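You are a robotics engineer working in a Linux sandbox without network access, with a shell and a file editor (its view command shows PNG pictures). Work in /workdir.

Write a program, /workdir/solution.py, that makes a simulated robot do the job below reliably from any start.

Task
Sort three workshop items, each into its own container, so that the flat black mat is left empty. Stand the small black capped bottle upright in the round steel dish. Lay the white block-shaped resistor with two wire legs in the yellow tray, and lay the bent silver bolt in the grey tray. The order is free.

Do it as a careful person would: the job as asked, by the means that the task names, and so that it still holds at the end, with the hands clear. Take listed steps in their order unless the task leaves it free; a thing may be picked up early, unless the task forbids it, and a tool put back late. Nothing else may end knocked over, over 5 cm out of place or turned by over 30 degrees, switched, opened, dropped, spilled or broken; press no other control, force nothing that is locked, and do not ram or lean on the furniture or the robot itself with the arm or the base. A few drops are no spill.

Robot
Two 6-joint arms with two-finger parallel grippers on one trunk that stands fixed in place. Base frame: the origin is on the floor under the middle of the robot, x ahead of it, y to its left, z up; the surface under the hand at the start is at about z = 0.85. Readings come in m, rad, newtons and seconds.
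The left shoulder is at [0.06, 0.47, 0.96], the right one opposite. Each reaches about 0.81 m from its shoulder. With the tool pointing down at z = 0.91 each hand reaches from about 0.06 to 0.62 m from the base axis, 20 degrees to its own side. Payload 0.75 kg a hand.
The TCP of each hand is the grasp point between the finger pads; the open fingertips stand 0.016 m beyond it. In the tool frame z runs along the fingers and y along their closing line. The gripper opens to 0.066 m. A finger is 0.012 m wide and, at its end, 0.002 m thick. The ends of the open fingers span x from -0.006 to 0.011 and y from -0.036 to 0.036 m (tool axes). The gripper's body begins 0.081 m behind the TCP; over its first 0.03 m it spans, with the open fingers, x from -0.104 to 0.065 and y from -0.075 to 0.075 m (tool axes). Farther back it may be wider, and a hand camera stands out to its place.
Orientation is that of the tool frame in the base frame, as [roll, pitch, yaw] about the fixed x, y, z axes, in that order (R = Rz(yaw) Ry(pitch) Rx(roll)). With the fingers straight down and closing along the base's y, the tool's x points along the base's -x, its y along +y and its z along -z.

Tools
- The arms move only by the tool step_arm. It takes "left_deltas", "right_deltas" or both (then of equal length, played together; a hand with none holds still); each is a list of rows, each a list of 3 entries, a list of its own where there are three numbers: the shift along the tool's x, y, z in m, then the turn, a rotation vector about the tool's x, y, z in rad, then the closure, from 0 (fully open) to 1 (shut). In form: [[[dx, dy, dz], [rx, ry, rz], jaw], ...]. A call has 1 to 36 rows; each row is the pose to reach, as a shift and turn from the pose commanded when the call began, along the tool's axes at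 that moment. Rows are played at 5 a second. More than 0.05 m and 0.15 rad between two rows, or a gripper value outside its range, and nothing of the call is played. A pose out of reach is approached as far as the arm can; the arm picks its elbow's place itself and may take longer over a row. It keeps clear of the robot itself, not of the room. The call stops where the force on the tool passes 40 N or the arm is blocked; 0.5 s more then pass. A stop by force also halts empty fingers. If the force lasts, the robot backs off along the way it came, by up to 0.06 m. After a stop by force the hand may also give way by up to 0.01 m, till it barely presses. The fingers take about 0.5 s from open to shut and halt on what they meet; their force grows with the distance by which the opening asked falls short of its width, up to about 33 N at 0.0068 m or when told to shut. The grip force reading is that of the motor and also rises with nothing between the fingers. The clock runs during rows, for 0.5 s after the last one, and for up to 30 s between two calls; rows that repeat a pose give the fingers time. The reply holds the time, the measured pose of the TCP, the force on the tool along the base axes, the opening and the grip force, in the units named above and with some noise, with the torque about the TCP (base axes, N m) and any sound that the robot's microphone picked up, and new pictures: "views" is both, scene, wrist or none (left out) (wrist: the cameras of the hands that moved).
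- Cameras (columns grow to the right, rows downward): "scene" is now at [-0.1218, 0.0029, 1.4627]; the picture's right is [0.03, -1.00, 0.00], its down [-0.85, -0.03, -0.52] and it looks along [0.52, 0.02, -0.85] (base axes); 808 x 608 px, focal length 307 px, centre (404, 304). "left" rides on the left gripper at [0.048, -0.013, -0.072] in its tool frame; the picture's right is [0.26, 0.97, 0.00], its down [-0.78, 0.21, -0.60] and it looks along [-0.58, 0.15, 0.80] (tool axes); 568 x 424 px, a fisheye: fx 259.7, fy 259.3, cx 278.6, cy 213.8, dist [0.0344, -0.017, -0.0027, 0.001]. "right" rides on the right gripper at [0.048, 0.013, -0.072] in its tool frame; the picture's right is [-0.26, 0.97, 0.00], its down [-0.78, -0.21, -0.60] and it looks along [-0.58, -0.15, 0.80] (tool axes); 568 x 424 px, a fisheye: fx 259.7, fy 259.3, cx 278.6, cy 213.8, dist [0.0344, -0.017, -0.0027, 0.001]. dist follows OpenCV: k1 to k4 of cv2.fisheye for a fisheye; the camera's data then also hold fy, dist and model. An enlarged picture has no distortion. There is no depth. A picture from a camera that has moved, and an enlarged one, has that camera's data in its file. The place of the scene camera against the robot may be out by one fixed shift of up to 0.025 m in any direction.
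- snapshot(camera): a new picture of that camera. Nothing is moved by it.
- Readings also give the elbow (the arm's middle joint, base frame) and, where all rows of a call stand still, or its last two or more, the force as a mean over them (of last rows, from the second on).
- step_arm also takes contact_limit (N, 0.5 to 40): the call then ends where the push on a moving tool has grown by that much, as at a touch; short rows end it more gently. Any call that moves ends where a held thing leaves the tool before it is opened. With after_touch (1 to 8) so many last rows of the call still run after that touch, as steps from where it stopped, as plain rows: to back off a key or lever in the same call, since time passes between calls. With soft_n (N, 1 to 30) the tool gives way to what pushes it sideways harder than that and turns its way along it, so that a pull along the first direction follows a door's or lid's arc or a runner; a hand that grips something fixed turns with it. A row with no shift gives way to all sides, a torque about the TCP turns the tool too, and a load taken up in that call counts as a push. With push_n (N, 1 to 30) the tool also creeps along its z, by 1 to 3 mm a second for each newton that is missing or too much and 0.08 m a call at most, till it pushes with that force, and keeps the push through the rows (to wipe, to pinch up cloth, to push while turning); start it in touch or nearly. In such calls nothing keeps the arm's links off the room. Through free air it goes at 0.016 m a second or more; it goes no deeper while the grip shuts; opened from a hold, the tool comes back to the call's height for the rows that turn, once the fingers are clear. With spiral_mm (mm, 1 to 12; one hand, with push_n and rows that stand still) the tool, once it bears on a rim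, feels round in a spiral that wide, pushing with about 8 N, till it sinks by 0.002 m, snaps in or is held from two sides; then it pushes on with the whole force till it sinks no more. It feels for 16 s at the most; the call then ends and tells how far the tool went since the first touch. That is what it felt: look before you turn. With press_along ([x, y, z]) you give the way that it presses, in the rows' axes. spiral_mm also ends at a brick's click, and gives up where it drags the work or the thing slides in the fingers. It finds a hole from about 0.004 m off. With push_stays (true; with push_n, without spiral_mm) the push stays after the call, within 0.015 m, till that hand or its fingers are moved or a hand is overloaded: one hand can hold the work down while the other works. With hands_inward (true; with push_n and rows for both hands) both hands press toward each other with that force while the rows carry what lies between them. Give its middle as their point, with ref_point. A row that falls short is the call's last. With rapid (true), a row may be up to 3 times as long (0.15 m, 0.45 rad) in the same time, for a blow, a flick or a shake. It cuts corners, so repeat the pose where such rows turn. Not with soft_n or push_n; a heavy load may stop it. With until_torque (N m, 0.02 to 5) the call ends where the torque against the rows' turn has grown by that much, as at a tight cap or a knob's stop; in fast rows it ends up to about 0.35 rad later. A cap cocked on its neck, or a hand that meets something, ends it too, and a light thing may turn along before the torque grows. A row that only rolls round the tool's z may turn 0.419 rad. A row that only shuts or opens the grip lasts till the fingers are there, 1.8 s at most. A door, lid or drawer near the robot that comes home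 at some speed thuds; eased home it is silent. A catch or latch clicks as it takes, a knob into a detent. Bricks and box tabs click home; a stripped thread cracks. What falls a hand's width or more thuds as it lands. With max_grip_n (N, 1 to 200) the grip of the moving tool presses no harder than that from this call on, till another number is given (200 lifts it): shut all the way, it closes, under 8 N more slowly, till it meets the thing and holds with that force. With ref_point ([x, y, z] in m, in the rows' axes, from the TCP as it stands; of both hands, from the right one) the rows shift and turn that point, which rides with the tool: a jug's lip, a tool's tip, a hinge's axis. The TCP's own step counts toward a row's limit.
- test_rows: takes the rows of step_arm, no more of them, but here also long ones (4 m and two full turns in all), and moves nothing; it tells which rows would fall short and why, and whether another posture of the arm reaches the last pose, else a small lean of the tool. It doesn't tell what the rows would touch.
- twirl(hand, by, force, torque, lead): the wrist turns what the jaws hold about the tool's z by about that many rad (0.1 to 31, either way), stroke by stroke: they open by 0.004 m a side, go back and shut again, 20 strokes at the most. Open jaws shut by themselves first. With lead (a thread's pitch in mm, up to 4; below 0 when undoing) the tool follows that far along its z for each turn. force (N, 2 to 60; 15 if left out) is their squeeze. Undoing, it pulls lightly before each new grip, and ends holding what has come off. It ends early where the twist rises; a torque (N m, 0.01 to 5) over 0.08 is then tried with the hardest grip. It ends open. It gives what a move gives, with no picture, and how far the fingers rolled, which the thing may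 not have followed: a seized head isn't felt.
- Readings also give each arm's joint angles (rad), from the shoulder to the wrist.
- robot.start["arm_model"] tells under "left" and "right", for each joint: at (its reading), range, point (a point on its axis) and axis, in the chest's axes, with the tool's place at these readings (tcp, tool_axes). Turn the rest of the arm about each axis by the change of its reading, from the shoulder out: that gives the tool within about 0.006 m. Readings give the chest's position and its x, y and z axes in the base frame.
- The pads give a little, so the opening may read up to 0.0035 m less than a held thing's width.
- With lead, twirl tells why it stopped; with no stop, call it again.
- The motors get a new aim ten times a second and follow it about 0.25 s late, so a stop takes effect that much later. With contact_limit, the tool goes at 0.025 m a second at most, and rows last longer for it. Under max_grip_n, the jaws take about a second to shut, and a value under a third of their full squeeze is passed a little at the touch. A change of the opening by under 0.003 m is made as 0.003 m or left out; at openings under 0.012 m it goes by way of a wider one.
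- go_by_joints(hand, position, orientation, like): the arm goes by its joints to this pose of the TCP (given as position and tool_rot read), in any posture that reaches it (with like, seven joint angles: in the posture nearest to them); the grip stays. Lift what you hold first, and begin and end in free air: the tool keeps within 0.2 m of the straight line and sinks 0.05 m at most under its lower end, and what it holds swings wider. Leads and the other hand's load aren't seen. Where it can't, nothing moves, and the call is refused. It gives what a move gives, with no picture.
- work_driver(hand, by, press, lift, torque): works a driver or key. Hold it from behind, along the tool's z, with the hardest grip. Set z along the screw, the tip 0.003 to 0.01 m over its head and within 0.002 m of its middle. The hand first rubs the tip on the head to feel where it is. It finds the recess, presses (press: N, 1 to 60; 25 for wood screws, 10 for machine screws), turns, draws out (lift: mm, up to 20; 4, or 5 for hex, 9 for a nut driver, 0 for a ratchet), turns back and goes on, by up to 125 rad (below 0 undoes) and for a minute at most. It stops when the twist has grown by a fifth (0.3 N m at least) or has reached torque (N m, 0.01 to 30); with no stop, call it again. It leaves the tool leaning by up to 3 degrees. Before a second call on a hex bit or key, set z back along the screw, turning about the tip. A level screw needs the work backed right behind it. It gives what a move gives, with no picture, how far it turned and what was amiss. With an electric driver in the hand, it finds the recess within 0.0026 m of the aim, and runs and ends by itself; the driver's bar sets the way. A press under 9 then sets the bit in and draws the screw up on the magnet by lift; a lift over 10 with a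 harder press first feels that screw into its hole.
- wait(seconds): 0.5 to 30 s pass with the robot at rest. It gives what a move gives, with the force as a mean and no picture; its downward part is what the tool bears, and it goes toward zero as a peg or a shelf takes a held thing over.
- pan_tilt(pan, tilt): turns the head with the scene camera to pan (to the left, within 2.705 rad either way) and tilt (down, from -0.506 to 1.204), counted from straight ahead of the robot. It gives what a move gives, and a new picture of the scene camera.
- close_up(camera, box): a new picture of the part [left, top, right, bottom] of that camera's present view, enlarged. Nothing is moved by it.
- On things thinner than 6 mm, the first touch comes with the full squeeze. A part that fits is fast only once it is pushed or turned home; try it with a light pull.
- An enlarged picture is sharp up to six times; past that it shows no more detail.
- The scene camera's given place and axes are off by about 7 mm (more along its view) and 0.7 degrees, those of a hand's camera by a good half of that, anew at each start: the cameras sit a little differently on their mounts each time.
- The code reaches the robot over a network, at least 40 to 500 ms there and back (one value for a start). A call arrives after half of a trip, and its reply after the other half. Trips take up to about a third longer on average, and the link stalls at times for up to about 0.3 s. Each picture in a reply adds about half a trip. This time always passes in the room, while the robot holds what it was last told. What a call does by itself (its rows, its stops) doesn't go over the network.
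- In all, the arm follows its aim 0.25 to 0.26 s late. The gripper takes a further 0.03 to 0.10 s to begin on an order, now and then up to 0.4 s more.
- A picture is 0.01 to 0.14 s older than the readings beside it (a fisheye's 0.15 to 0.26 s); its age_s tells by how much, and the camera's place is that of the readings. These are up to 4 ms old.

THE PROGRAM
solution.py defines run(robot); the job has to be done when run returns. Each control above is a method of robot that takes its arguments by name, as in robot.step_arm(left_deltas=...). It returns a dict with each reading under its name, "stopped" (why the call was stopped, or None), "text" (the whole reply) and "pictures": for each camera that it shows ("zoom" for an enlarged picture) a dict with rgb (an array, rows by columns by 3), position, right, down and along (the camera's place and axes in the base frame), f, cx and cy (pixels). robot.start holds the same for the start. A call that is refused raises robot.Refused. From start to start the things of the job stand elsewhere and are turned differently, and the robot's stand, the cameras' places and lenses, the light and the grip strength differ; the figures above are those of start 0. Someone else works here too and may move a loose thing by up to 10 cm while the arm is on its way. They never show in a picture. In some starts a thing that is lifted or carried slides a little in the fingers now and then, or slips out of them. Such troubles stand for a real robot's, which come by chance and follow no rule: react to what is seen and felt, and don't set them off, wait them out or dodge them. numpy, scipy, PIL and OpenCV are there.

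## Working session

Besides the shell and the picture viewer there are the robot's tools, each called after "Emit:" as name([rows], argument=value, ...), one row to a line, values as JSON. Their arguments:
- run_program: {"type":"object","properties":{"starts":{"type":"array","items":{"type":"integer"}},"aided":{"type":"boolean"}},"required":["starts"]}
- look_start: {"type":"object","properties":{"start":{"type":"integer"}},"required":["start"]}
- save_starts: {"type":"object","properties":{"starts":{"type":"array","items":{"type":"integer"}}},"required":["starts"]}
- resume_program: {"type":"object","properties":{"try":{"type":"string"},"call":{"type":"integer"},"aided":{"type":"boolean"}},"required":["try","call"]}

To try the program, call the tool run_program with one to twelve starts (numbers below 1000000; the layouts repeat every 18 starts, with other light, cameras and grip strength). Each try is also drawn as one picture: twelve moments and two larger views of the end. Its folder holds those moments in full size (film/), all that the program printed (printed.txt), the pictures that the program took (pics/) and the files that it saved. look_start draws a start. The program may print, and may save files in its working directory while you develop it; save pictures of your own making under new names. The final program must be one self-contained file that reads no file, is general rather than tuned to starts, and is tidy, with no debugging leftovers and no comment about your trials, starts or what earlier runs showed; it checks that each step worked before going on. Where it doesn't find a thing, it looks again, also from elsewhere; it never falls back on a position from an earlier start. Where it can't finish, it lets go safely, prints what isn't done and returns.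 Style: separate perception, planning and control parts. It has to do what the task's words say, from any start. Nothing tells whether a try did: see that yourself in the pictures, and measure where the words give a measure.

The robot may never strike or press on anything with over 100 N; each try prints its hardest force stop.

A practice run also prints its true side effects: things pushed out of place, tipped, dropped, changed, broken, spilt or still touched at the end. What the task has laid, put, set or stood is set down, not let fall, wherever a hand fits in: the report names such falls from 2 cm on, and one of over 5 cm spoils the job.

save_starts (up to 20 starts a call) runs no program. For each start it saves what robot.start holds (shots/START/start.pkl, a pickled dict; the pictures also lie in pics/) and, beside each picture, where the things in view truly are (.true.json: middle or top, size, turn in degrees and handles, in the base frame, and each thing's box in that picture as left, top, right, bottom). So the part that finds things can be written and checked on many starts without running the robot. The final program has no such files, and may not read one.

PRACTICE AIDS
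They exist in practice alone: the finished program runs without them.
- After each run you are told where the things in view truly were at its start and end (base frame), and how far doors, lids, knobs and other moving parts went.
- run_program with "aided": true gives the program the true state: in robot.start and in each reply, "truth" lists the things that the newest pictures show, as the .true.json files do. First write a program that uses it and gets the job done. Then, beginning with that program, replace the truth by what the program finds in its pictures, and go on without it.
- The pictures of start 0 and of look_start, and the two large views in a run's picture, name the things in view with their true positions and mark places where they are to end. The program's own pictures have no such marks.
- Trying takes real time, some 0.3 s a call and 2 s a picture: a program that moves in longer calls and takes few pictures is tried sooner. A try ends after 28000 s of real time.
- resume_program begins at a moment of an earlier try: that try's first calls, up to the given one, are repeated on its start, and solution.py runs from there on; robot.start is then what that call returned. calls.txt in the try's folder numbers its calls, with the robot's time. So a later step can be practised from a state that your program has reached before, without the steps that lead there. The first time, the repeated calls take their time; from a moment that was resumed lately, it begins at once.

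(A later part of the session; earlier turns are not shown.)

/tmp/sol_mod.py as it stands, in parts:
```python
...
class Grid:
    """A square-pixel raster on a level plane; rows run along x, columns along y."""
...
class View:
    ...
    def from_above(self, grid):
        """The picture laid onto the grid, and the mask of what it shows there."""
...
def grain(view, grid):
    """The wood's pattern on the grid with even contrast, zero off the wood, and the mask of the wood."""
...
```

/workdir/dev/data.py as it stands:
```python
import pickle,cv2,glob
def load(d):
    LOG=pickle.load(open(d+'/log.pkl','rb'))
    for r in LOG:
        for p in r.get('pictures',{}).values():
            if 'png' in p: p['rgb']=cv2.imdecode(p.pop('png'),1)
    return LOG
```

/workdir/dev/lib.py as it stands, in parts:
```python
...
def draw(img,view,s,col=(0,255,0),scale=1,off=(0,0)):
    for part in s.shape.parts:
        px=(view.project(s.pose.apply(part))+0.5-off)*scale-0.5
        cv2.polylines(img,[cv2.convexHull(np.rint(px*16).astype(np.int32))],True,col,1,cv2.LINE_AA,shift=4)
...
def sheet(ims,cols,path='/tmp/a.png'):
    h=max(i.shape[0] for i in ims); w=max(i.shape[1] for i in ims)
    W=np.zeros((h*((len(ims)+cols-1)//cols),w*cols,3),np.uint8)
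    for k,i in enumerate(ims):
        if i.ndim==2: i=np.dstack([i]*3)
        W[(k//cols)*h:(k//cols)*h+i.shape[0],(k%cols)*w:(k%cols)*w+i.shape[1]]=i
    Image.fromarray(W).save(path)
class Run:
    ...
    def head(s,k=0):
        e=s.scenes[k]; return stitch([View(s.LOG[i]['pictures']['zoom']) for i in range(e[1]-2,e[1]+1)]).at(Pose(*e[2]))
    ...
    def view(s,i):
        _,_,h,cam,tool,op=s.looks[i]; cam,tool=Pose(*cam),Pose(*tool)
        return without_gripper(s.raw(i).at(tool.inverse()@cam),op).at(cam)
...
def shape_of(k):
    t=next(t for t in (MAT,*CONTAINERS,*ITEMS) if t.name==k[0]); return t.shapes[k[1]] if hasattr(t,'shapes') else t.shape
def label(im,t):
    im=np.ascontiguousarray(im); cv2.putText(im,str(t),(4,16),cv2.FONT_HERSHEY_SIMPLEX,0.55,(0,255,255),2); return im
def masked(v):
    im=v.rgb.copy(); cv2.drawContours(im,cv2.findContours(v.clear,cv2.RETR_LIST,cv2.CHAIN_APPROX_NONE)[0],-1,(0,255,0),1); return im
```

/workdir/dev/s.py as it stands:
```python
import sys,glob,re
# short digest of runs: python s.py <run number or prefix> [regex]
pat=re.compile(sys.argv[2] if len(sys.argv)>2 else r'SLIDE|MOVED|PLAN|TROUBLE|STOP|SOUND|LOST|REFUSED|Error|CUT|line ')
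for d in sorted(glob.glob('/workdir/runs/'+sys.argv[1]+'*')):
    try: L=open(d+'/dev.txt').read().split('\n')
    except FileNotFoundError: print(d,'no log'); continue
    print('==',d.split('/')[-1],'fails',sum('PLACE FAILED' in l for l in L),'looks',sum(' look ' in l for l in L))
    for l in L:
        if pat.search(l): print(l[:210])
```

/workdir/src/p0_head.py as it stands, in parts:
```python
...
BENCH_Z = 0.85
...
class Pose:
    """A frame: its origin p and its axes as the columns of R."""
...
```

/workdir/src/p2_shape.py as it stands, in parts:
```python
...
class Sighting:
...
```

Emit:
run_program(starts=[38,41,42,43,44,45,46,47], aided=true)

```text
start 38: the program ran to its end; ended at 192 s after 113 calls; force stops 0; side effects: none; picture: runs/007_start38/film.png
truly, at the start (base frame, m): flux bottle middle [0.45, -0.02, 0.887], turned -90.0 degrees; dish top [0.36, 0.136, 0.864], turned 40.0 degrees; power resistor middle [0.387, -0.034, 0.863], turned 164.0 degrees; parts tray top [0.348, -0.193, 0.852], turned -104.0 degrees; bent bolt middle [0.4, -0.085, 0.863], turned -90.0 degrees; scrap tray top [0.35, -0.324, 0.852], turned -60.0 degrees; control knob middle [0.356, -0.224, 0.86], turned -104.0 degrees; parts tray middle [0.348, -0.193, 0.86], turned -104.0 degrees; brass standoff middle [0.327, -0.213, 0.854], turned -84.0 degrees; capacitor middle [0.37, -0.167, 0.857], turned -99.0 degrees; capacitor middle [0.342, -0.163, 0.857], turned -112.0 degrees; steel parts dish middle [0.36, 0.136, 0.871], turned 40.0 degrees; scrap tray middle [0.35, -0.324, 0.86], turned -60.0 degrees; flux bottle cap middle [0.45, -0.02, 0.911], turned -90.0 degrees; new carbon filter middle [0.41, -0.05, 0.854], turned -90.0 degrees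; desoldering braid middle [0.561, -0.278, 0.854], turned 25.0 degrees
truly, at the end (base frame, m): flux bottle middle [0.366, 0.13, 0.892], turned -89.0 degrees; dish top [0.36, 0.136, 0.864], turned 40.0 degrees; power resistor middle [0.349, -0.196, 0.856], turned -104.0 degrees; parts tray top [0.347, -0.193, 0.852], turned -104.0 degrees; bent bolt middle [0.352, -0.323, 0.856], turned 28.0 degrees; scrap tray top [0.347, -0.323, 0.852], turned -60.0 degrees; scrap tray middle [0.347, -0.323, 0.86], turned -60.0 degrees; case lid middle [0.415, 0.68, 0.853], turned -78.0 degrees; board brush middle [0.416, -0.69, 0.858], turned -10.0 degrees; brass wool middle [0.538, -0.585, 0.871], slid to -0.0 (shut 0.0, open 0.012); brass wool pot middle [0.538, -0.585, 0.865], turned -90.0 degrees; control knob middle [0.355, -0.224, 0.86], turned -104.0 degrees; brass standoff middle [0.325, -0.212, 0.854], turned -84.0 degrees; probe lead middle [0.587, 0.495, 0.863]; parts tray middle [0.347, -0.193, 0.86], turned -104.0 degrees; lamp board middle [0.565, -0.38, 0.859], turned -86.0 degrees
truly, parts that move: brass wool slides from 0 (shut) to 12 (open) mm: -0 at the start, -0 to -0 on the way, -0 at the end; ribbon cable turns from 0 (shut) to 40 (open) degrees: -0 at the start, -0 to -0 on the way, -0 at the end; output board turns from 0 (shut) to 40 (open) degrees: 0 at the start, 0 to 0 on the way, 0 at the end; wire loom turns from 0 (shut) to 40 (open) degrees: -0 at the start, -0 to -0 on the way, -0 at the end; wire loom turns from 0 (shut) to 40 (open) degrees: 0 at the start, 0 to 0 on the way, 0 at the end; mode dial turns from 0 (shut) to 270 (open) degrees: 0 at the start, 0 to 0 on the way, 0 at the end; wire loom turns from 0 (shut) to 40 (open) degrees: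 0 at the start, 0 to 0 on the way, -0 at the end; ribbon cable turns from 0 (shut) to 40 (open) degrees: -0 at the start, -0 to -0 on the way, -0 at the end
Done: all three items are in their containers.

start 41: the program ran to its end; ended at 230 s after 127 calls; force stops 0; side effects: none; picture: runs/007_start41/film.png
truly, at the start (base frame, m): flux bottle middle [0.4, 0.08, 0.887], turned -90.0 degrees; dish top [0.311, 0.338, 0.864], turned 88.0 degrees; power resistor middle [0.312, 0.078, 0.863], turned -33.0 degrees; parts tray top [0.434, -0.072, 0.852], turned 173.0 degrees; bent bolt middle [0.35, 0.015, 0.863], turned -90.0 degrees; scrap tray top [0.287, -0.092, 0.852], turned 102.0 degrees; flux bottle cap middle [0.4, 0.08, 0.911], turned -90.0 degrees; scrap tray middle [0.287, -0.092, 0.86], turned 102.0 degrees; new carbon filter middle [0.36, 0.05, 0.854], turned -90.0 degrees; control knob middle [0.404, -0.084, 0.86], turned 173.0 degrees; steel parts dish middle [0.311, 0.338, 0.871], turned 88.0 degrees; ribbon cable middle [0.469, 0.15, 0.866], turned to -0.0 degrees (shut 0.0, open 40.0); brass standoff middle [0.412, -0.054, 0.854], turned -167.0 degrees; ribbon cable middle [0.51, 0.112, 0.911], turned to -0.0 degrees (shut 0.0, open 40.0); parts tray middle [0.434, -0.072, 0.86], turned 173.0 degrees; capacitor middle [0.463, -0.063, 0.857], turned 165.0 degrees
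truly, at the end (base frame, m): flux bottle middle [0.313, 0.345, 0.892], turned -73.0 degrees; dish top [0.311, 0.338, 0.864], turned 88.0 degrees; power resistor middle [0.437, -0.073, 0.856], turned -7.0 degrees; parts tray top [0.434, -0.072, 0.852], turned 173.0 degrees; bent bolt middle [0.286, -0.093, 0.856], turned -171.0 degrees; scrap tray top [0.287, -0.092, 0.852], turned 102.0 degrees; flux bottle cap middle [0.313, 0.345, 0.916], turned -73.0 degrees; board brush middle [0.366, -0.59, 0.858], turned -10.0 degrees; steel parts dish middle [0.311, 0.338, 0.871], turned 88.0 degrees; brass wool middle [0.488, -0.485, 0.871], slid to -0.0 (shut 0.0, open 0.012); brass wool pot middle [0.488, -0.485, 0.865], turned -90.0 degrees; spliced wire middle [0.47, -0.621, 0.852], turned -82.0 degrees; case lid middle [0.365, 0.78, 0.853], turned -78.0 degrees; probe lead middle [0.537, 0.595, 0.863]; probe lead middle [0.537, 0.445, 0.863]; battery middle [0.492, 0.342, 0.857], turned 7.0 degrees
truly, parts that move: ribbon cable turns from 0 (shut) to 40 (open) degrees: -0 at the start, -0 to -0 on the way, -0 at the end; ribbon cable turns from 0 (shut) to 40 (open) degrees: -0 at the start, -0 to -0 on the way, -0 at the end; ribbon cable turns from 0 (shut) to 40 (open) degrees: -0 at the start, -0 to -0 on the way, -0 at the end; brass wool slides from 0 (shut) to 12 (open) mm: -0 at the start, -0 to -0 on the way, -0 at the end; wire loom turns from 0 (shut) to 40 (open) degrees: -0 at the start, -0 to -0 on the way, -0 at the end; wire loom turns from 0 (shut) to 40 (open) degrees: 0 at the start, 0 to 0 on the way, 0 at the end; output board turns from 0 (shut) to 40 (open) degrees: 0 at the start, 0 to 0 on the way, 0 at the end; wire loom turns from 0 (shut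) to 40 (open) degrees: 0 at the start, 0 to 0 on the way, 0 at the end
Looking again: the bolt lies otherwise than it seemed.
Done: all three items are in their containers.

start 42: the program ran to its end; ended at 273 s after 155 calls; force stops 0; side effects: none; picture: runs/007_start42/film.png
truly, at the start (base frame, m): flux bottle middle [0.5, -0.02, 0.887], turned -90.0 degrees; dish top [0.438, 0.215, 0.864], turned 158.0 degrees; power resistor middle [0.397, -0.017, 0.863], turned 100.0 degrees; parts tray top [0.51, -0.23, 0.852], turned -90.0 degrees; bent bolt middle [0.45, -0.085, 0.863], turned -90.0 degrees; scrap tray top [0.403, -0.301, 0.852], turned -15.0 degrees; scrap tray middle [0.403, -0.301, 0.86], turned -15.0 degrees; brass standoff middle [0.494, -0.254, 0.854], turned -70.0 degrees; capacitor middle [0.497, -0.202, 0.857], turned -98.0 degrees; parts tray middle [0.51, -0.23, 0.86], turned -90.0 degrees; control knob middle [0.525, -0.258, 0.86], turned -90.0 degrees; capacitor middle [0.525, -0.2, 0.857], turned -85.0 degrees; steel parts dish middle [0.438, 0.215, 0.871], turned 158.0 degrees; flux bottle cap middle [0.5, -0.02, 0.911], turned -90.0 degrees; new carbon filter middle [0.46, -0.05, 0.854], turned -90.0 degrees; desoldering braid middle [0.611, -0.278, 0.854], turned 25.0 degrees
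truly, at the end (base frame, m): flux bottle middle [0.44, 0.21, 0.892], turned -90.0 degrees; dish top [0.438, 0.215, 0.864], turned 158.0 degrees; power resistor middle [0.51, -0.231, 0.856], turned 84.0 degrees; parts tray top [0.504, -0.229, 0.852], turned -90.0 degrees; bent bolt middle [0.402, -0.305, 0.856], turned -109.0 degrees; scrap tray top [0.403, -0.301, 0.852], turned -15.0 degrees; scrap tray middle [0.403, -0.301, 0.86], turned -15.0 degrees; case lid middle [0.465, 0.68, 0.853], turned -78.0 degrees; board brush middle [0.466, -0.69, 0.858], turned -10.0 degrees; flux bottle cap middle [0.44, 0.21, 0.916], turned -90.0 degrees; brass wool middle [0.588, -0.585, 0.871], slid to -0.0 (shut 0.0, open 0.012); brass wool pot middle [0.588, -0.585, 0.865], turned -90.0 degrees; steel parts dish middle [0.438, 0.215, 0.871], turned 158.0 degrees; brass standoff middle [0.49, -0.254, 0.854], turned -70.0 degrees
truly, parts that move: brass wool slides from 0 (shut) to 12 (open) mm: -0 at the start, -0 to -0 on the way, -0 at the end; ribbon cable turns from 0 (shut) to 40 (open) degrees: -0 at the start, -0 to -0 on the way, -0 at the end; output board turns from 0 (shut) to 40 (open) degrees: 0 at the start, 0 to 0 on the way, 0 at the end; ribbon cable turns from 0 (shut) to 40 (open) degrees: -0 at the start, -0 to -0 on the way, -0 at the end; ribbon cable turns from 0 (shut) to 40 (open) degrees: -0 at the start, -0 to -0 on the way, -0 at the end; wire loom turns from 0 (shut) to 40 (open) degrees: -0 at the start, -0 to -0 on the way, -0 at the end; wire loom turns from 0 (shut) to 40 (open) degrees: 0 at the start, 0 to 0 on the way, 0 at the end; mode dial turns from 0 (shut) to 270 (open) degrees: 0 at the start, 0 to 0 on the way, 0 at the end
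Looking again: the bottle is no longer where it was.
Looking again: the bottle is no longer where it was.
Done: all three items are in their containers.

start 43: the program ran to its end; ended at 202 s after 123 calls; force stops 0; side effects: none; picture: runs/007_start43/film.png
truly, at the start (base frame, m): flux bottle middle [0.45, 0.18, 0.887], turned -90.0 degrees; dish top [0.32, 0.4, 0.864], turned 176.0 degrees; power resistor middle [0.354, 0.164, 0.863], turned -63.0 degrees; parts tray top [0.411, 0.012, 0.852], turned 78.0 degrees; bent bolt middle [0.441, 0.116, 0.863], turned -76.0 degrees; scrap tray top [0.29, 0.022, 0.852], turned 158.0 degrees; scrap tray middle [0.29, 0.022, 0.86], turned 158.0 degrees; capacitor middle [0.39, -0.014, 0.857], turned 83.0 degrees; parts tray middle [0.411, 0.012, 0.86], turned 78.0 degrees; control knob middle [0.402, 0.042, 0.86], turned 78.0 degrees; capacitor middle [0.418, -0.018, 0.857], turned 70.0 degrees; brass standoff middle [0.432, 0.032, 0.854], turned 98.0 degrees; new carbon filter middle [0.41, 0.15, 0.854], turned -90.0 degrees; flux bottle cap middle [0.45, 0.18, 0.911], turned -90.0 degrees; steel parts dish middle [0.32, 0.4, 0.871], turned 176.0 degrees; desoldering braid middle [0.561, -0.078, 0.854], turned 25.0 degrees
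truly, at the end (base frame, m): flux bottle middle [0.319, 0.399, 0.892], turned -75.0 degrees; dish top [0.32, 0.4, 0.864], turned 176.0 degrees; power resistor middle [0.412, 0.009, 0.856], turned -108.0 degrees; parts tray top [0.413, 0.009, 0.852], turned 78.0 degrees; bent bolt middle [0.283, 0.019, 0.856], turned -114.0 degrees; scrap tray top [0.288, 0.021, 0.852], turned 158.0 degrees; flux bottle cap middle [0.319, 0.399, 0.916], turned -75.0 degrees; steel parts dish middle [0.32, 0.4, 0.871], turned 176.0 degrees; board brush middle [0.416, -0.49, 0.858], turned -10.0 degrees; spliced wire middle [0.52, -0.522, 0.852], turned -82.0 degrees; brass wool middle [0.538, -0.385, 0.871], slid to -0.0 (shut 0.0, open 0.012); battery middle [0.542, 0.442, 0.857], turned 7.0 degrees; brass wool pot middle [0.538, -0.385, 0.865], turned -90.0 degrees; used carbon filter middle [0.616, -0.61, 0.954], turned -90.0 degrees; battery middle [0.538, 0.412, 0.857], turned -10.0 degrees; probe lead middle [0.587, 0.545, 0.863]
truly, parts that move: brass wool slides from 0 (shut) to 12 (open) mm: -0 at the start, -0 to -0 on the way, -0 at the end; fume fan switch turns from -12 (shut) to 12 (open) degrees: -12 at the start, -12 to -12 on the way, -12 at the end; ribbon cable turns from 0 (shut) to 40 (open) degrees: -0 at the start, -0 to -0 on the way, -0 at the end; wire loom turns from 0 (shut) to 40 (open) degrees: -0 at the start, -0 to -0 on the way, -0 at the end; wire loom turns from 0 (shut) to 40 (open) degrees: 0 at the start, 0 to 0 on the way, 0 at the end; output board turns from 0 (shut) to 40 (open) degrees: 0 at the start, 0 to 0 on the way, 0 at the end; wire loom turns from 0 (shut) to 40 (open) degrees: 0 at the start, 0 to 0 on the way, 0 at the end;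 wire loom turns from 0 (shut) to 40 (open) degrees: 0 at the start, 0 to 0 on the way, 0 at the end
Done: all three items are in their containers.

start 44: the program ran to its end; ended at 253 s after 150 calls; force stops 0; side effects: none; picture: runs/007_start44/film.png
truly, at the start (base frame, m): flux bottle middle [0.4, 0.18, 0.887], turned -90.0 degrees; dish top [0.288, 0.382, 0.864], turned 99.0 degrees; power resistor middle [0.325, 0.175, 0.863], turned -90.0 degrees; parts tray top [0.338, -0.153, 0.852], turned -43.0 degrees; bent bolt middle [0.35, 0.115, 0.863], turned -90.0 degrees; scrap tray top [0.374, -0.01, 0.852], turned -118.0 degrees; capacitor middle [0.327, -0.121, 0.857], turned -38.0 degrees; capacitor middle [0.309, -0.143, 0.857], turned -51.0 degrees; scrap tray middle [0.374, -0.01, 0.86], turned -118.0 degrees; parts tray middle [0.338, -0.153, 0.86], turned -43.0 degrees; control knob middle [0.369, -0.161, 0.86], turned -43.0 degrees; brass standoff middle [0.345, -0.181, 0.854], turned -23.0 degrees; flux bottle cap middle [0.4, 0.18, 0.911], turned -90.0 degrees; desoldering braid middle [0.511, -0.078, 0.854], turned 25.0 degrees; new carbon filter middle [0.36, 0.15, 0.854], turned -90.0 degrees; ribbon cable middle [0.51, 0.212, 0.911], turned to -0.0 degrees (shut 0.0, open 40.0)
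truly, at the end (base frame, m): flux bottle middle [0.285, 0.379, 0.892], turned -62.0 degrees; dish top [0.288, 0.382, 0.864], turned 99.0 degrees; power resistor middle [0.342, -0.152, 0.856], turned 141.0 degrees; parts tray top [0.339, -0.152, 0.852], turned -43.0 degrees; bent bolt middle [0.376, -0.012, 0.856], turned -32.0 degrees; scrap tray top [0.374, -0.01, 0.852], turned -118.0 degrees; flux bottle cap middle [0.285, 0.379, 0.916], turned -62.0 degrees; board brush middle [0.366, -0.49, 0.858], turned -10.0 degrees; steel parts dish middle [0.288, 0.382, 0.871], turned 99.0 degrees; spliced wire middle [0.47, -0.521, 0.852], turned -82.0 degrees; brass wool middle [0.488, -0.385, 0.871], slid to -0.0 (shut 0.0, open 0.012); used carbon filter middle [0.566, -0.61, 0.954], turned -90.0 degrees; brass wool pot middle [0.488, -0.385, 0.865], turned -90.0 degrees; battery middle [0.492, 0.442, 0.857], turned 7.0 degrees; battery middle [0.488, 0.412, 0.857], turned -10.0 degrees; probe lead middle [0.537, 0.545, 0.863]
truly, parts that move: ribbon cable turns from 0 (shut) to 40 (open) degrees: -0 at the start, -0 to -0 on the way, -0 at the end; brass wool slides from 0 (shut) to 12 (open) mm: -0 at the start, -0 to -0 on the way, -0 at the end; fume fan switch turns from -12 (shut) to 12 (open) degrees: -12 at the start, -12 to -12 on the way, -12 at the end; output board turns from 0 (shut) to 40 (open) degrees: 0 at the start, 0 to 0 on the way, 0 at the end; ribbon cable turns from 0 (shut) to 40 (open) degrees: -0 at the start, -0 to -0 on the way, -0 at the end; ribbon cable turns from 0 (shut) to 40 (open) degrees: 0 at the start, 0 to 0 on the way, 0 at the end; wire loom turns from 0 (shut) to 40 (open) degrees: -0 at the start, -0 to -0 on the way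, -0 at the end; wire loom turns from 0 (shut) to 40 (open) degrees: 0 at the start, 0 to 0 on the way, 0 at the end
Done: all three items are in their containers.

start 45: the program ran to its end; ended at 315 s after 160 calls; force stops 0; side effects: none; picture: runs/007_start45/film.png
truly, at the start (base frame, m): flux bottle middle [0.45, 0.08, 0.887], turned -90.0 degrees; dish top [0.344, 0.213, 0.864], turned -166.0 degrees; power resistor middle [0.384, 0.087, 0.863], turned 139.0 degrees; parts tray top [0.461, -0.187, 0.852], turned 95.0 degrees; bent bolt middle [0.4, 0.015, 0.863], turned -90.0 degrees; scrap tray top [0.305, -0.232, 0.852], turned -34.0 degrees; steel parts dish middle [0.344, 0.213, 0.871], turned -166.0 degrees; flux bottle cap middle [0.45, 0.08, 0.911], turned -90.0 degrees; new carbon filter middle [0.41, 0.05, 0.854], turned -90.0 degrees; scrap tray middle [0.305, -0.232, 0.86], turned -34.0 degrees; ribbon cable middle [0.519, 0.15, 0.866], turned to -0.0 degrees (shut 0.0, open 40.0); ribbon cable middle [0.56, 0.112, 0.911], turned to -0.0 degrees (shut 0.0, open 40.0); control knob middle [0.444, -0.16, 0.86], turned 95.0 degrees; capacitor middle [0.448, -0.218, 0.857], turned 100.0 degrees; parts tray middle [0.461, -0.187, 0.86], turned 95.0 degrees; brass standoff middle [0.475, -0.161, 0.854], turned 115.0 degrees
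truly, at the end (base frame, m): flux bottle middle [0.346, 0.211, 0.892], turned -90.0 degrees; dish top [0.344, 0.213, 0.864], turned -166.0 degrees; power resistor middle [0.461, -0.185, 0.856], turned 90.0 degrees; parts tray top [0.461, -0.187, 0.852], turned 95.0 degrees; bent bolt middle [0.311, -0.231, 0.856], turned 53.0 degrees; scrap tray top [0.305, -0.232, 0.852], turned -34.0 degrees; board brush middle [0.416, -0.59, 0.858], turned -10.0 degrees; brass wool middle [0.538, -0.485, 0.871], slid to -0.0 (shut 0.0, open 0.012); brass wool pot middle [0.538, -0.485, 0.865], turned -90.0 degrees; scrap tray middle [0.305, -0.232, 0.86], turned -34.0 degrees; case lid middle [0.415, 0.78, 0.853], turned -78.0 degrees; spliced wire middle [0.52, -0.621, 0.852], turned -82.0 degrees; flux bottle cap middle [0.346, 0.211, 0.916], turned -90.0 degrees; probe lead middle [0.587, 0.595, 0.863]; probe lead middle [0.587, 0.445, 0.863]; battery middle [0.542, 0.342, 0.857], turned 7.0 degrees
truly, parts that move: ribbon cable turns from 0 (shut) to 40 (open) degrees: -0 at the start, -0 to -0 on the way, -0 at the end; ribbon cable turns from 0 (shut) to 40 (open) degrees: -0 at the start, -0 to -0 on the way, -0 at the end; brass wool slides from 0 (shut) to 12 (open) mm: -0 at the start, -0 to -0 on the way, -0 at the end; ribbon cable turns from 0 (shut) to 40 (open) degrees: -0 at the start, -0 to -0 on the way, -0 at the end; output board turns from 0 (shut) to 40 (open) degrees: 0 at the start, 0 to 0 on the way, 0 at the end; wire loom turns from 0 (shut) to 40 (open) degrees: -0 at the start, -0 to -0 on the way, -0 at the end; wire loom turns from 0 (shut) to 40 (open) degrees: 0 at the start, 0 to 0 on the way, 0 at the end; ribbon cable turns from 0 (shut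) to 40 (open) degrees: 0 at the start, 0 to 0 on the way, 0 at the end
Looking again: the resistor is no longer where it was.
Done: all three items are in their containers.

start 46: the program ran to its end; ended at 196 s after 116 calls; force stops 0; side effects: none; picture: runs/007_start46/film.png
truly, at the start (base frame, m): flux bottle middle [0.4, -0.02, 0.887], turned -90.0 degrees; dish top [0.298, 0.195, 0.864], turned 147.0 degrees; power resistor middle [0.325, -0.025, 0.863], turned -90.0 degrees; parts tray top [0.413, -0.21, 0.852], turned 92.0 degrees; bent bolt middle [0.35, -0.085, 0.863], turned -90.0 degrees; scrap tray top [0.35, -0.348, 0.852], turned -96.0 degrees; flux bottle cap middle [0.4, -0.02, 0.911], turned -90.0 degrees; scrap tray middle [0.35, -0.348, 0.86], turned -96.0 degrees; capacitor middle [0.399, -0.241, 0.857], turned 97.0 degrees; capacitor middle [0.427, -0.238, 0.857], turned 84.0 degrees; desoldering braid middle [0.511, -0.278, 0.854], turned 25.0 degrees; new carbon filter middle [0.36, -0.05, 0.854], turned -90.0 degrees; lamp board middle [0.515, -0.38, 0.859], turned -86.0 degrees; parts tray middle [0.413, -0.21, 0.86], turned 92.0 degrees; control knob middle [0.397, -0.183, 0.86], turned 92.0 degrees; steel parts dish middle [0.298, 0.195, 0.871], turned 147.0 degrees
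truly, at the end (base frame, m): flux bottle middle [0.3, 0.195, 0.892], turned -75.0 degrees; dish top [0.298, 0.195, 0.864], turned 147.0 degrees; power resistor middle [0.412, -0.21, 0.856], turned -94.0 degrees; parts tray top [0.413, -0.21, 0.852], turned 92.0 degrees; bent bolt middle [0.352, -0.352, 0.856], turned -8.0 degrees; scrap tray top [0.35, -0.348, 0.852], turned -96.0 degrees; case lid middle [0.365, 0.68, 0.853], turned -78.0 degrees; scrap tray middle [0.35, -0.348, 0.86], turned -96.0 degrees; board brush middle [0.366, -0.69, 0.858], turned -10.0 degrees; brass wool middle [0.488, -0.585, 0.871], slid to -0.0 (shut 0.0, open 0.012); brass wool pot middle [0.488, -0.585, 0.865], turned -90.0 degrees; probe lead middle [0.537, 0.495, 0.863]; solder dispenser middle [0.556, -0.455, 0.858], turned 10.0 degrees; lamp board middle [0.515, -0.38, 0.859], turned -86.0 degrees; spliced wire middle [0.47, -0.721, 0.852], turned -82.0 degrees; flux bottle cap middle [0.3, 0.195, 0.916], turned -75.0 degrees
truly, parts that move: brass wool slides from 0 (shut) to 12 (open) mm: -0 at the start, -0 to -0 on the way, -0 at the end; ribbon cable turns from 0 (shut) to 40 (open) degrees: -0 at the start, -0 to -0 on the way, -0 at the end; ribbon cable turns from 0 (shut) to 40 (open) degrees: -0 at the start, -0 to -0 on the way, -0 at the end; ribbon cable turns from 0 (shut) to 40 (open) degrees: 0 at the start, 0 to 0 on the way, 0 at the end; wire loom turns from 0 (shut) to 40 (open) degrees: 0 at the start, 0 to 0 on the way, 0 at the end; wire loom turns from 0 (shut) to 40 (open) degrees: -0 at the start, -0 to -0 on the way, -0 at the end; ribbon cable turns from 0 (shut) to 40 (open) degrees: -0 at the start, -0 to -0 on the way, -0 at the end; wire loom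 turns from 0 (shut) to 40 (open) degrees: 0 at the start, 0 to 0 on the way, 0 at the end
Done: all three items are in their containers.

start 47: the program ran to its end; ended at 199 s after 121 calls; force stops 0; side effects: none; picture: runs/007_start47/film.png
truly, at the start (base frame, m): flux bottle middle [0.4, -0.02, 0.887], turned -90.0 degrees; dish top [0.299, 0.181, 0.864], turned -22.0 degrees; power resistor middle [0.32, -0.02, 0.863], turned -53.0 degrees; parts tray top [0.395, -0.19, 0.852], turned 81.0 degrees; bent bolt middle [0.35, -0.085, 0.863], turned -90.0 degrees; scrap tray top [0.378, -0.328, 0.852], turned 29.0 degrees; scrap tray middle [0.378, -0.328, 0.86], turned 29.0 degrees; flux bottle cap middle [0.4, -0.02, 0.911], turned -90.0 degrees; steel parts dish middle [0.299, 0.181, 0.871], turned -22.0 degrees; capacitor middle [0.375, -0.217, 0.857], turned 86.0 degrees; capacitor middle [0.403, -0.22, 0.857], turned 73.0 degrees; desoldering braid middle [0.511, -0.278, 0.854], turned 25.0 degrees; parts tray middle [0.395, -0.19, 0.86], turned 81.0 degrees; lamp board middle [0.515, -0.38, 0.859], turned -86.0 degrees; new carbon filter middle [0.36, -0.05, 0.854], turned -90.0 degrees; control knob middle [0.385, -0.16, 0.86], turned 81.0 degrees
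truly, at the end (base frame, m): flux bottle middle [0.297, 0.191, 0.892], turned -74.0 degrees; dish top [0.299, 0.181, 0.864], turned -22.0 degrees; power resistor middle [0.394, -0.186, 0.856], turned -99.0 degrees; parts tray top [0.394, -0.19, 0.852], turned 81.0 degrees; bent bolt middle [0.375, -0.337, 0.856], turned -64.0 degrees; scrap tray top [0.377, -0.332, 0.852], turned 29.0 degrees; case lid middle [0.365, 0.68, 0.853], turned -78.0 degrees; board brush middle [0.366, -0.69, 0.858], turned -10.0 degrees; brass wool middle [0.488, -0.585, 0.871], slid to -0.0 (shut 0.0, open 0.012); brass wool pot middle [0.488, -0.585, 0.865], turned -90.0 degrees; scrap tray middle [0.377, -0.332, 0.86], turned 29.0 degrees; probe lead middle [0.537, 0.495, 0.863]; solder dispenser middle [0.556, -0.455, 0.858], turned 10.0 degrees; spliced wire middle [0.47, -0.721, 0.852], turned -82.0 degrees; flux bottle cap middle [0.297, 0.191, 0.916], turned -74.0 degrees; lamp board middle [0.515, -0.38, 0.859], turned -86.0 degrees
truly, parts that move: brass wool slides from 0 (shut) to 12 (open) mm: -0 at the start, -0 to -0 on the way, -0 at the end; ribbon cable turns from 0 (shut) to 40 (open) degrees: -0 at the start, -0 to -0 on the way, -0 at the end; ribbon cable turns from 0 (shut) to 40 (open) degrees: -0 at the start, -0 to -0 on the way, -0 at the end; ribbon cable turns from 0 (shut) to 40 (open) degrees: 0 at the start, 0 to 0 on the way, 0 at the end; wire loom turns from 0 (shut) to 40 (open) degrees: 0 at the start, 0 to 0 on the way, 0 at the end; wire loom turns from 0 (shut) to 40 (open) degrees: -0 at the start, -0 to -0 on the way, -0 at the end; ribbon cable turns from 0 (shut) to 40 (open) degrees: -0 at the start, -0 to -0 on the way, -0 at the end;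 wire loom turns from 0 (shut) to 40 (open) degrees: 0 at the start, 0 to 0 on the way, 0 at the end
Done: all three items are in their containers.
```

```bash
cd /workdir; python dev/s.py 007 'SLIDE|MOVED|TROUBLE|STOP|SOUND|LOST|REFUSED|Error|CUT|line |lower' | cut -c1-170
```

```text
== 007_start38 fails 0 looks 30
[22 51s]  lower  left -0.0
[40 80s]  lower  left -0.4
[43 85s]   follow LOST 0.14 shift [ 5.8 -7. ] 0.0deg
[63 119s]  lower  left -0.6
[65 126s] SLIDE bolt world [-8.  22.  -2.6] tool [-19.8  12.6   2.7] turn 0 tilt 0 8 op 6.1
[75 137s]  lower  left -0.6
[75 137s] SLIDE bolt world [ 0.4 -1.1  1.9] tool [ 1.  -0.6 -1.9] turn 1 tilt 8 0 op 6.1
[92 163s]  lower  left -0.3
[94 169s] SLIDE resistor world [-2.6 19.4 -0.8] tool [-18.2   7.1   0.8] turn 0 tilt 2 2 op 7.8
[104 180s]  lower  left -0.1
== 007_start41 fails 2 looks 33
[22 48s]  lower  left -2.3
[25 54s] SLIDE bottle world [2.1 4.6 3.2] tool [ 0.1  5.  -3.3] turn 2 tilt 0 2 op 33.8
[43 83s]  lower  left 0.2
[46 88s]   follow LOST 0.17 shift [2.8 7.1] -15.0deg
[58 115s] TROUBLE the bolt lies otherwise than it seemed
[77 153s]  lower  left -0.4
[79 159s] SLIDE bolt world [-32.8   2.5  -1.1] tool [-26.1  19.9  -1.7] turn 1 tilt 0 0 op 6.0
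[87 167s]  lower  left 0.4
[106 202s]  lower  left 0.3
[108 208s] SLIDE resistor world [ 6.2 11.7  1.6] tool [-4.8 12.5 -0. ] turn 0 tilt 11 12 op 7.8
[118 217s]  lower  left -0.2
== 007_start42 fails 0 looks 43
[20 48s] TROUBLE the bottle is no longer where it was
[36 84s] TROUBLE the bottle is no longer where it was
[52 124s]  lower  left 0.1
[54 130s] SLIDE bottle world [ 0.9  2.2 -4. ] tool [3.1 2.2 2.7] turn 1 tilt 0 1 op 33.8
[55 130s] SLIDE bottle world [ 3.4 -1.5  1.9] tool [-3.9  1.4  0.4] turn 1 tilt 1 1 op 33.8
[75 162s]  lower touched left 1.6
[100 197s]  lower  left 0.2
[102 203s] SLIDE bolt world [-0.2 -6.4 -2.2] tool [ 2.7 -5.9  2. ] turn 1 tilt 1 6 op 6.2
[113 214s]  lower  left 0.4
[133 243s]  lower  left 0.1
[135 249s] SLIDE resistor world [ 0.8 -6.4 -1.1] tool [ 6.4 -1.3 -0.2] turn 1 tilt 1 2 op 8.0
[136 249s] SLIDE resistor world [-5.1 -1.1  1.2] tool [ 1.2  5.  -1.6] turn 1 tilt 2 2 op 8.0
[146 260s]  lower  left -0.2
[149 264s]   follow LOST 0.22 shift [-2.1 15. ] 0.1deg
== 007_start43 fails 6 looks 32
[24 49s]  lower  left 0.2
[26 55s] SLIDE bottle world [2.4 6.6 0.4] tool [-0.6  7.  -0.4] turn 1 tilt 0 1 op 34.8
[27 55s] SLIDE bottle world [-1.5 -4.5 -1.5] tool [ 0.3 -4.8  1.5] turn 0 tilt 1 1 op 34.8
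[44 81s]  lower  left -0.2
[47 87s]   follow LOST 0.25 shift [ 3.8 -0.7] -15.0deg
[65 119s]  lower  left 0.4
[67 124s] SLIDE bolt world [-7.1 -6.3 -0.9] tool [-2.6 -9.1  1. ] turn 0 tilt 1 2 op 6.3
[77 135s]  lower  left -0.5
[97 165s]  lower  left -0.4
[99 170s] SLIDE resistor world [-5.4 -4.8 -3.3] tool [-5.5 -3.9  4.2] turn 1 tilt 5 5 op 8.0
[113 187s]  lower touched left 0.6
== 007_start44 fails 0 looks 40
[22 50s]  lower  left -0.6
[24 56s] SLIDE bottle world [ 2.5  5.6 -0.8] tool [-1.   6.1  0.8] turn 1 tilt 0 3 op 33.5
[25 56s] SLIDE bottle world [-1.1 -8.8 -3.4] tool [-1.3 -8.8  3.2] turn 2 tilt 3 3 op 33.5
[45 91s]  lower touched left 2.6
[65 122s]  lower  left 0.5
[67 128s] SLIDE bolt world [ 5.1 -6.1  1. ] tool [-6.8  4.2  0.4] turn 2 tilt 0 1 op 6.2
[75 136s]  lower  left 0.2
[96 170s]  lower  left 0.2
[98 175s] SLIDE resistor world [ 2.3 -4.7 -0.6] tool [-5.2 -0.3  0.6] turn 2 tilt 0 3 op 7.8
[100 178s] SLIDE resistor world [-1.8  4.  -0.1] tool [4.3 0.5 0.1] turn 2 tilt 3 1 op 7.8
[104 183s]  lower  left 0.0
[129 221s]  lower touched left 0.6
[132 231s] SLIDE resistor world [ 8.5  8.2 -0.6] tool [-1.8 11.7  0.5] turn 1 tilt 3 3 op 7.8
[141 240s]  lower  left -0.2
== 007_start45 fails 4 looks 43
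[20 53s]  lower  left 0.3
[25 62s] SLIDE bottle world [3.3 2.2 1. ] tool [-0.9  3.9 -0.9] turn 1 tilt 0 0 op 33.8
[43 93s]  lower  left -1.6
[46 99s]   follow LOST 0.09 shift [ 8.6 -4.5] 0.0deg
[70 149s]  lower  left 0.1
[73 161s] SLIDE bolt world [30.1 23.7  0.7] tool [-31.2  21.9  -4.1] turn 1 tilt 0 1 op 6.1
[74 161s] SLIDE bolt world [-3.6 -1.6 -1.6] tool [ 3.5 -1.4  1.9] turn 1 tilt 1 1 op 6.1
[81 171s]  lower  left 0.1
[99 205s]  lower  left -0.1
[101 210s] SLIDE resistor world [-5.7  4.7  1.1] tool [ 6.7 -2.7 -1.9] turn 1 tilt 0 1 op 7.9
[106 216s]  lower  left -1.0
[118 241s]   follow LOST 0.15 shift [ 7.5 15. ] -13.8deg
[118 241s] TROUBLE the resistor is no longer where it was
[136 276s]  lower  left 0.5
[138 283s] SLIDE resistor world [-6.4  8.7 -1.6] tool [-8.9  6.3  0.6] turn 1 tilt 0 2 op 7.9
[139 283s] SLIDE resistor world [-4.6 -1.3 -0.8] tool [1.2 4.6 0.9] turn 2 tilt 2 2 op 7.9
[150 298s]  lower touched left 1.0
== 007_start46 fails 0 looks 30
[22 53s]  lower  left -0.1
[42 88s]  lower  left -1.7
[63 120s]  lower  left -0.1
[65 126s] SLIDE bolt world [12.2 -1.7  0.3] tool [-8.2 -9.2 -0.4] turn 1 tilt 0 2 op 6.0
[75 137s]  lower  left -0.5
[96 168s]  lower  left 0.3
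[107 183s]  lower  left -0.5
[110 187s]   follow LOST 0.22 shift [-0.5 -0.2] -1.0deg
== 007_start47 fails 0 looks 33
[21 50s]  lower  left -2.0
[43 83s]  lower  left -0.7
[68 120s]  lower  left 0.2
[70 126s] SLIDE bolt world [-0.5 -6.8  0.9] tool [-1.2 -6.7 -0.9] turn 1 tilt 0 1 op 6.2
[71 126s] SLIDE bolt world [-2.8  2.5 -1.5] tool [3.3 1.8 1.5] turn 1 tilt 1 1 op 6.2
[79 136s]  lower  left -0.7
[99 167s]  lower  left -0.2
[101 172s] SLIDE resistor world [8.3 4.7 0.2] tool [-5.9 -7.5 -0.2] turn 1 tilt 1 0 op 7.8
[112 186s]  lower  left -0.3
```

```bash
cd /workdir; sed -n '/^\[12 /,/^\[37 /p' runs/007_start42/dev.txt | cut -c1-150 | grep -v "truth [ps]" | head -42; grep -B5 -A1 "TROUBLE" runs/007_start41/dev.txt | cut -c1-150
```

```text
[12 37s]  move l tip [524.3 -16.9 938. ] err [-4.5 -2.2 -2.1] 0.6deg F [-17.  20.  -4.] op 62.0 
[13 37s]  look l tip [526.1 -18.1 939. ] shift [6.3 0.9 3.2] 2.0deg bias [23.2  0.9  0.8] [ 1.6 -2.6 -2.5]
[13 37s]   spot bottle 0 0.58 [-0.4  0.5  0. ]
[14 37s]  look l tip [526.3 -18.7 939.5] shift [ 0.1 -0.6  0.5] 0.1deg bias [23.3  0.3  1.3] [ 1.6 -2.7 -2.5]
[14 37s]   follow  0.59 shift [-0.3  0.5] 0.0deg
[15 43s]  move l tip [524.  -16.4 924. ] err [-3.5 -3.7 -0.2] 0.3deg F [ 2. -4.  6.] op 62.0 
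[16 43s]  look l tip [519.8 -20.5 923.4] shift [-0.6 -0.4 -0.4] 0.2deg bias [22.7 -0.1  0.9] [ 1.7 -2.7 -2.5]
[16 43s]   follow  0.59 shift [-0.3 -0.3] 0.0deg
[17 45s]  move l tip [523.7 -16.6 923.4] err [-1.4 -0.1 -2.1] 0.5deg F [ 18. -21.   1.] op 62.0 
[18 45s]  look l tip [522.4 -16.3 920.8] shift [ 0.1  0.4 -0.4] 0.2deg bias [22.8  0.3  0.5] [ 1.6 -2.7 -2.6]
[18 45s]   follow  0.58 shift [-0.1  0.3] 0.0deg
[19 48s]  move l tip [523.6 -16.3 883.1] err [ 1.2  1.7 -0.3] 0.4deg F [ 3. -5.  6.] op 62.0 
[20 48s]  look l tip [524.4 -15.8 883.3] shift [-0.5 -1.2  0.4] 0.2deg bias [22.4 -0.9  0.9] [ 1.8 -2.6 -2.7]
[20 48s]   follow  0.34 shift [-11.2   6.9] 0.0deg
[20 48s] TROUBLE the bottle is no longer where it was
[21 52s]  move l tip [524.4 -15.8 964.9] err [ 0.3 -0.5 -1.7] 0.1deg F [ 0. -0. -8.] op 62.0 
[22 58s]  move l tip [ 266.3  520.  1084. ] err [ 1.4 -0.2  0.4] 0.5deg F [ -8.  -2. -11.] op 62.0 
[26 59s] SCENE steel 0 0.94 [458 217 850] y0; yellow 0 0.89 [ 538 -227  850] y91; grey 0 0.85 [ 432 -299  850] y165; black 0 0.85 [484 -47 850] y-0; b
[26 59s] PLAN bottle left cost 1.25 1.10 lean 36 roll 0 steel dish [458.3 216.7 864. ] y0
[28 74s]  move l tip [524.3 -16.9 938. ] err [3.1 3.8 2.9] 0.6deg F [-18.  20.  -4.] op 62.0 
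[29 74s]  look l tip [528.  -11.  940.7] shift [ 0.7  2.1 -0.2] 0.3deg bias [23.   1.2  0.7] [ 1.6 -2.7 -2.5]
[29 74s]   spot bottle 0 0.40 [-0.2  0.7  0. ]
[30 74s]  look l tip [528.  -11.6 941.1] shift [ 0.  -0.6  0.4] 0.1deg bias [23.   0.6  1.1] [ 1.6 -2.7 -2.5]
[30 74s]   follow  0.57 shift [-0.4  0.5] 0.0deg
[31 79s]  move l tip [523.9 -16.3 941. ] err [-0.6 -0.1  0.4] 0.3deg F [-13.  17.  -3.] op 62.0 
[32 79s]  look l tip [523.4 -16.2 940.9] shift [ 0.1  0.3 -0.5] 0.1deg bias [23.1  0.9  0.5] [ 1.5 -2.7 -2.5]
[32 79s]   follow  0.59 shift [ 0.1 -0. ] 0.0deg
[33 81s]  move l tip [524.  -16.4 924. ] err [-1.1 -1.5 -0.2] 0.3deg F [ 3. -4.  5.] op 62.0 
[34 81s]  look l tip [522.8 -18.  924. ] shift [-0.1 -0.3  0.2] 0.1deg bias [23.   0.6  0.7] [ 1.6 -2.7 -2.6]
[34 81s]   follow  0.59 shift [-0.3  0.2] 0.0deg
[35 84s]  move l tip [523.8 -16.2 883.1] err [-2.1 -1.7 -1.9] 0.8deg F [ 3. -5.  6.] op 62.0 
[36 84s]  look l tip [521.3 -19.2 881.3] shift [-0.4 -1.4  0.2] 0.2deg bias [22.6 -0.8  0.9] [ 1.7 -2.6 -2.8]
[36 84s]   follow  0.34 shift [-14.2  11.1] 0.0deg
[36 84s] TROUBLE the bottle is no longer where it was
[37 89s]  move l tip [521.3 -19.2 964.8] err [ 1.3 -0.1  0.1] 0.2deg F [ 2. -4. -8.] op 62.0 
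[55 104s]  mount [ 43.6  14.7 -65.9]
[57 115s]  move r tip [354.3  -0.7 886.6] err [-0.7  0.   0.7] 0.5deg F [-12. -24.  -3.] op 23.7 
[58 115s] PLACE FAILED
[58 115s]  look r tip [353.8  -0.7 887.3] shift [0. 0. 0.] 0.0deg bias [  9.3 -15.3   2.2] [ 2.6  1.8 -1.7]
[58 115s]   spot bolt 0 0.87 [-5.4 13.2  0. ]
[58 115s] TROUBLE the bolt lies otherwise than it seemed
[59 120s]  move r tip [353.8  -0.7 964.5] err [-0.3  0.8 -2.4] 0.4deg F [ -0.  -2. -10.] op 23.7 
```

```bash
cd /workdir/dev; cat > v2.py <<'E'
from lib import *
import sys
ims=[]
for a in sys.argv[1:]:
    st,i=a.split(':'); i=int(i); R=Run(st); v=R.view(i); im=masked(v)
    for e in R.EV:
        if e[0]=='follow' and e[1]==i:
            draw(im,v,Sighting(shape_of(e[2]),Pose(*e[3]),0),(255,0,255)); draw(im,v,Sighting(shape_of(e[2]),Pose(*e[4]),0),(0,255,255))
    ims.append(label(cv2.resize(im,(426,318),interpolation=cv2.INTER_AREA),a))
sheet(ims,3)
E
python v2.py 42:20 42:36 38:43 41:46 42:149 46:110
```

```text
(no output)
```

View /tmp/a.png

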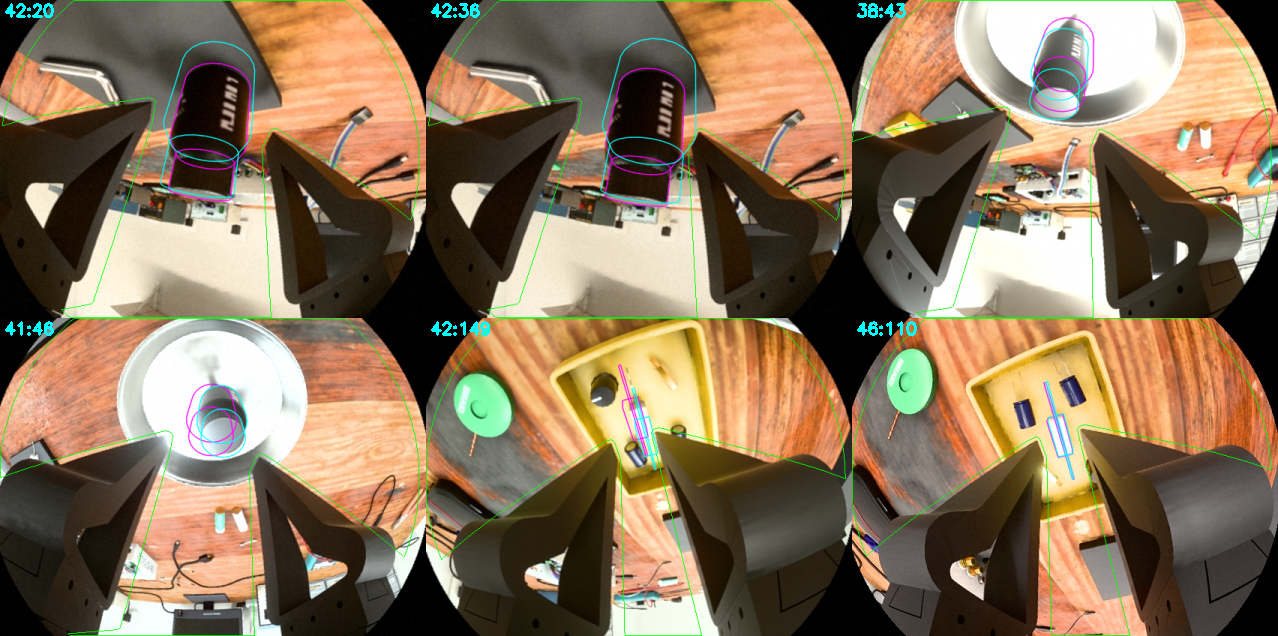

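```bash
cd /workdir; grep -A1 "PLACE FAILED" runs/007_start4[135]/dev.txt | grep look | cut -c14-90; sed -n '/^\[143 /,/^\[149 /p' runs/007_start42/dev.txt | cut -c1-150; grep -A1 "^\[149 " runs/007_start42/dev.txt | cut -c1-150 | head -4
```

```text
t41/dev.txt-[58 115s]  look r tip [353.8  -0.7 887.3] shift [0. 0. 0.] 0.0deg
t41/dev.txt-[85 164s]  look r tip [300.8 -99.7 860.1] shift [0. 0. 0.] 0.0deg
t43/dev.txt-[62 115s]  look l tip [467.5 119.8 864.3] shift [0. 0. 0.] 0.0deg
t43/dev.txt-[68 124s]  look l tip [315.   15.7 886.6] shift [0. 0. 0.] 0.0deg
t43/dev.txt-[69 124s]  look l tip [315.   15.7 886.6] shift [0. 0. 0.] 0.0deg
t43/dev.txt-[71 127s]  look l tip [315.   12.6 874.5] shift [0. 0. 0.] 0.0deg
t43/dev.txt-[73 129s]  look l tip [315.1  13.5 861.1] shift [0. 0. 0.] 0.0deg
t43/dev.txt-[105 174s]  look l tip [420.4  11.  863.3] shift [0. 0. 0.] 0.0de
t45/dev.txt-[104 213s]  look l tip [281.  -48.6 857.8] shift [0. 0. 0.] 0.0de
t45/dev.txt-[132 270s]  look r tip [258.1  24.3 881.6] shift [0. 0. 0.] 0.0de
t45/dev.txt-[134 273s]  look r tip [258.   21.8 863.4] shift [0. 0. 0.] 0.0de
t45/dev.txt-[136 276s]  look r tip [258.   22.  851.6] shift [0. 0. 0.] 0.0de
[143 255s]  look r tip [ 542.3 -230.4  863.2] shift [ 0.3 -0.3  0.1] 0.2deg bias [28.2  2.8  3.5] [2.5 0.3 4.7]
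[144 257s]    truth power resistor [0.515, -0.231, 0.864] yaw 84.0 tilt 1 [0.859, 0.868]
[144 257s]  move r tip [ 542.3 -230.4  860.2] err [ 0.1 -0.1  0.4] 0.1deg F [3. 2. 6.] op 8.0 
[145 259s]    truth power resistor [0.514, -0.231, 0.86] yaw 84.0 tilt 1 [0.855, 0.864]
[145 259s]  move r tip [ 542.4 -230.5  857.2] err [-0.5 -0.4 -0.7] 0.1deg F [-1.  1.  5.] op 8.0 
[146 260s]    truth power resistor [0.514, -0.231, 0.857] yaw 84.0 tilt 1 [0.853, 0.862]
[146 260s]  move r tip [ 541.9 -230.9  854.7] err [-0.5 -0.3 -0.6] 0.1deg F [5. 3. 7.] op 8.0 
[146 260s]  lower  left -0.2
[147 262s]    truth power resistor [0.51, -0.231, 0.856] yaw 84.0 tilt 0 [0.852, 0.861]
[147 262s]    truth parts tray [0.504, -0.229, 0.86] yaw -90.0 tilt 0 [0.85, 0.87]
[147 262s]  grip r 0.020999999999999998 -> 20.8 0.1 tip [ 541.8 -231.   854. ]
[148 264s]  move r tip [ 541.8 -231.   881.9] err [0.5 0.7 0.3] 0.4deg F [-2. -1. -8.] op 21.0 
[149 264s]  look r tip [ 542.4 -229.9  882.3] shift [0.1 0.4 0.1] 0.4deg bias [28.4  3.2  3.6] [2.2 0.5 4.9]
[149 264s]  look r tip [ 542.4 -229.9  882.3] shift [0.1 0.4 0.1] 0.4deg bias [28.4  3.2  3.6] [2.2 0.5 4.9]
[149 264s]   follow LOST 0.22 shift [-2.1 15. ] 0.1deg
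[150 267s]  move r tip [ 542.4 -229.9  963.6] err [-0.9 -0.6 -0.9] 0.1deg F [-1.  1. -8.] op 21.0 
```

```bash
cd /workdir/dev; python v2.py 41:58 41:85 43:68 43:105 45:132 45:136; cp /tmp/a.png /tmp/b.png; python - <<'E'
from lib import *
ims=[]
for st in ('43','45'):
    R=Run(st); v=R.head(0); g=Grid((0.33,0.02),(0.22,0.32),0.001,BENCH_Z)
    rgb,c=v.from_above(g); gr,m=grain(v,g)
    im=rgb.astype(np.uint8); cv2.drawContours(im,cv2.findContours(m.astype(np.uint8),cv2.RETR_LIST,cv2.CHAIN_APPROX_NONE)[0],-1,(0,255,0),1)
    ims.append(im[::-1,::-1])
sheet(ims,2)
E
```

```text
(no output)
```

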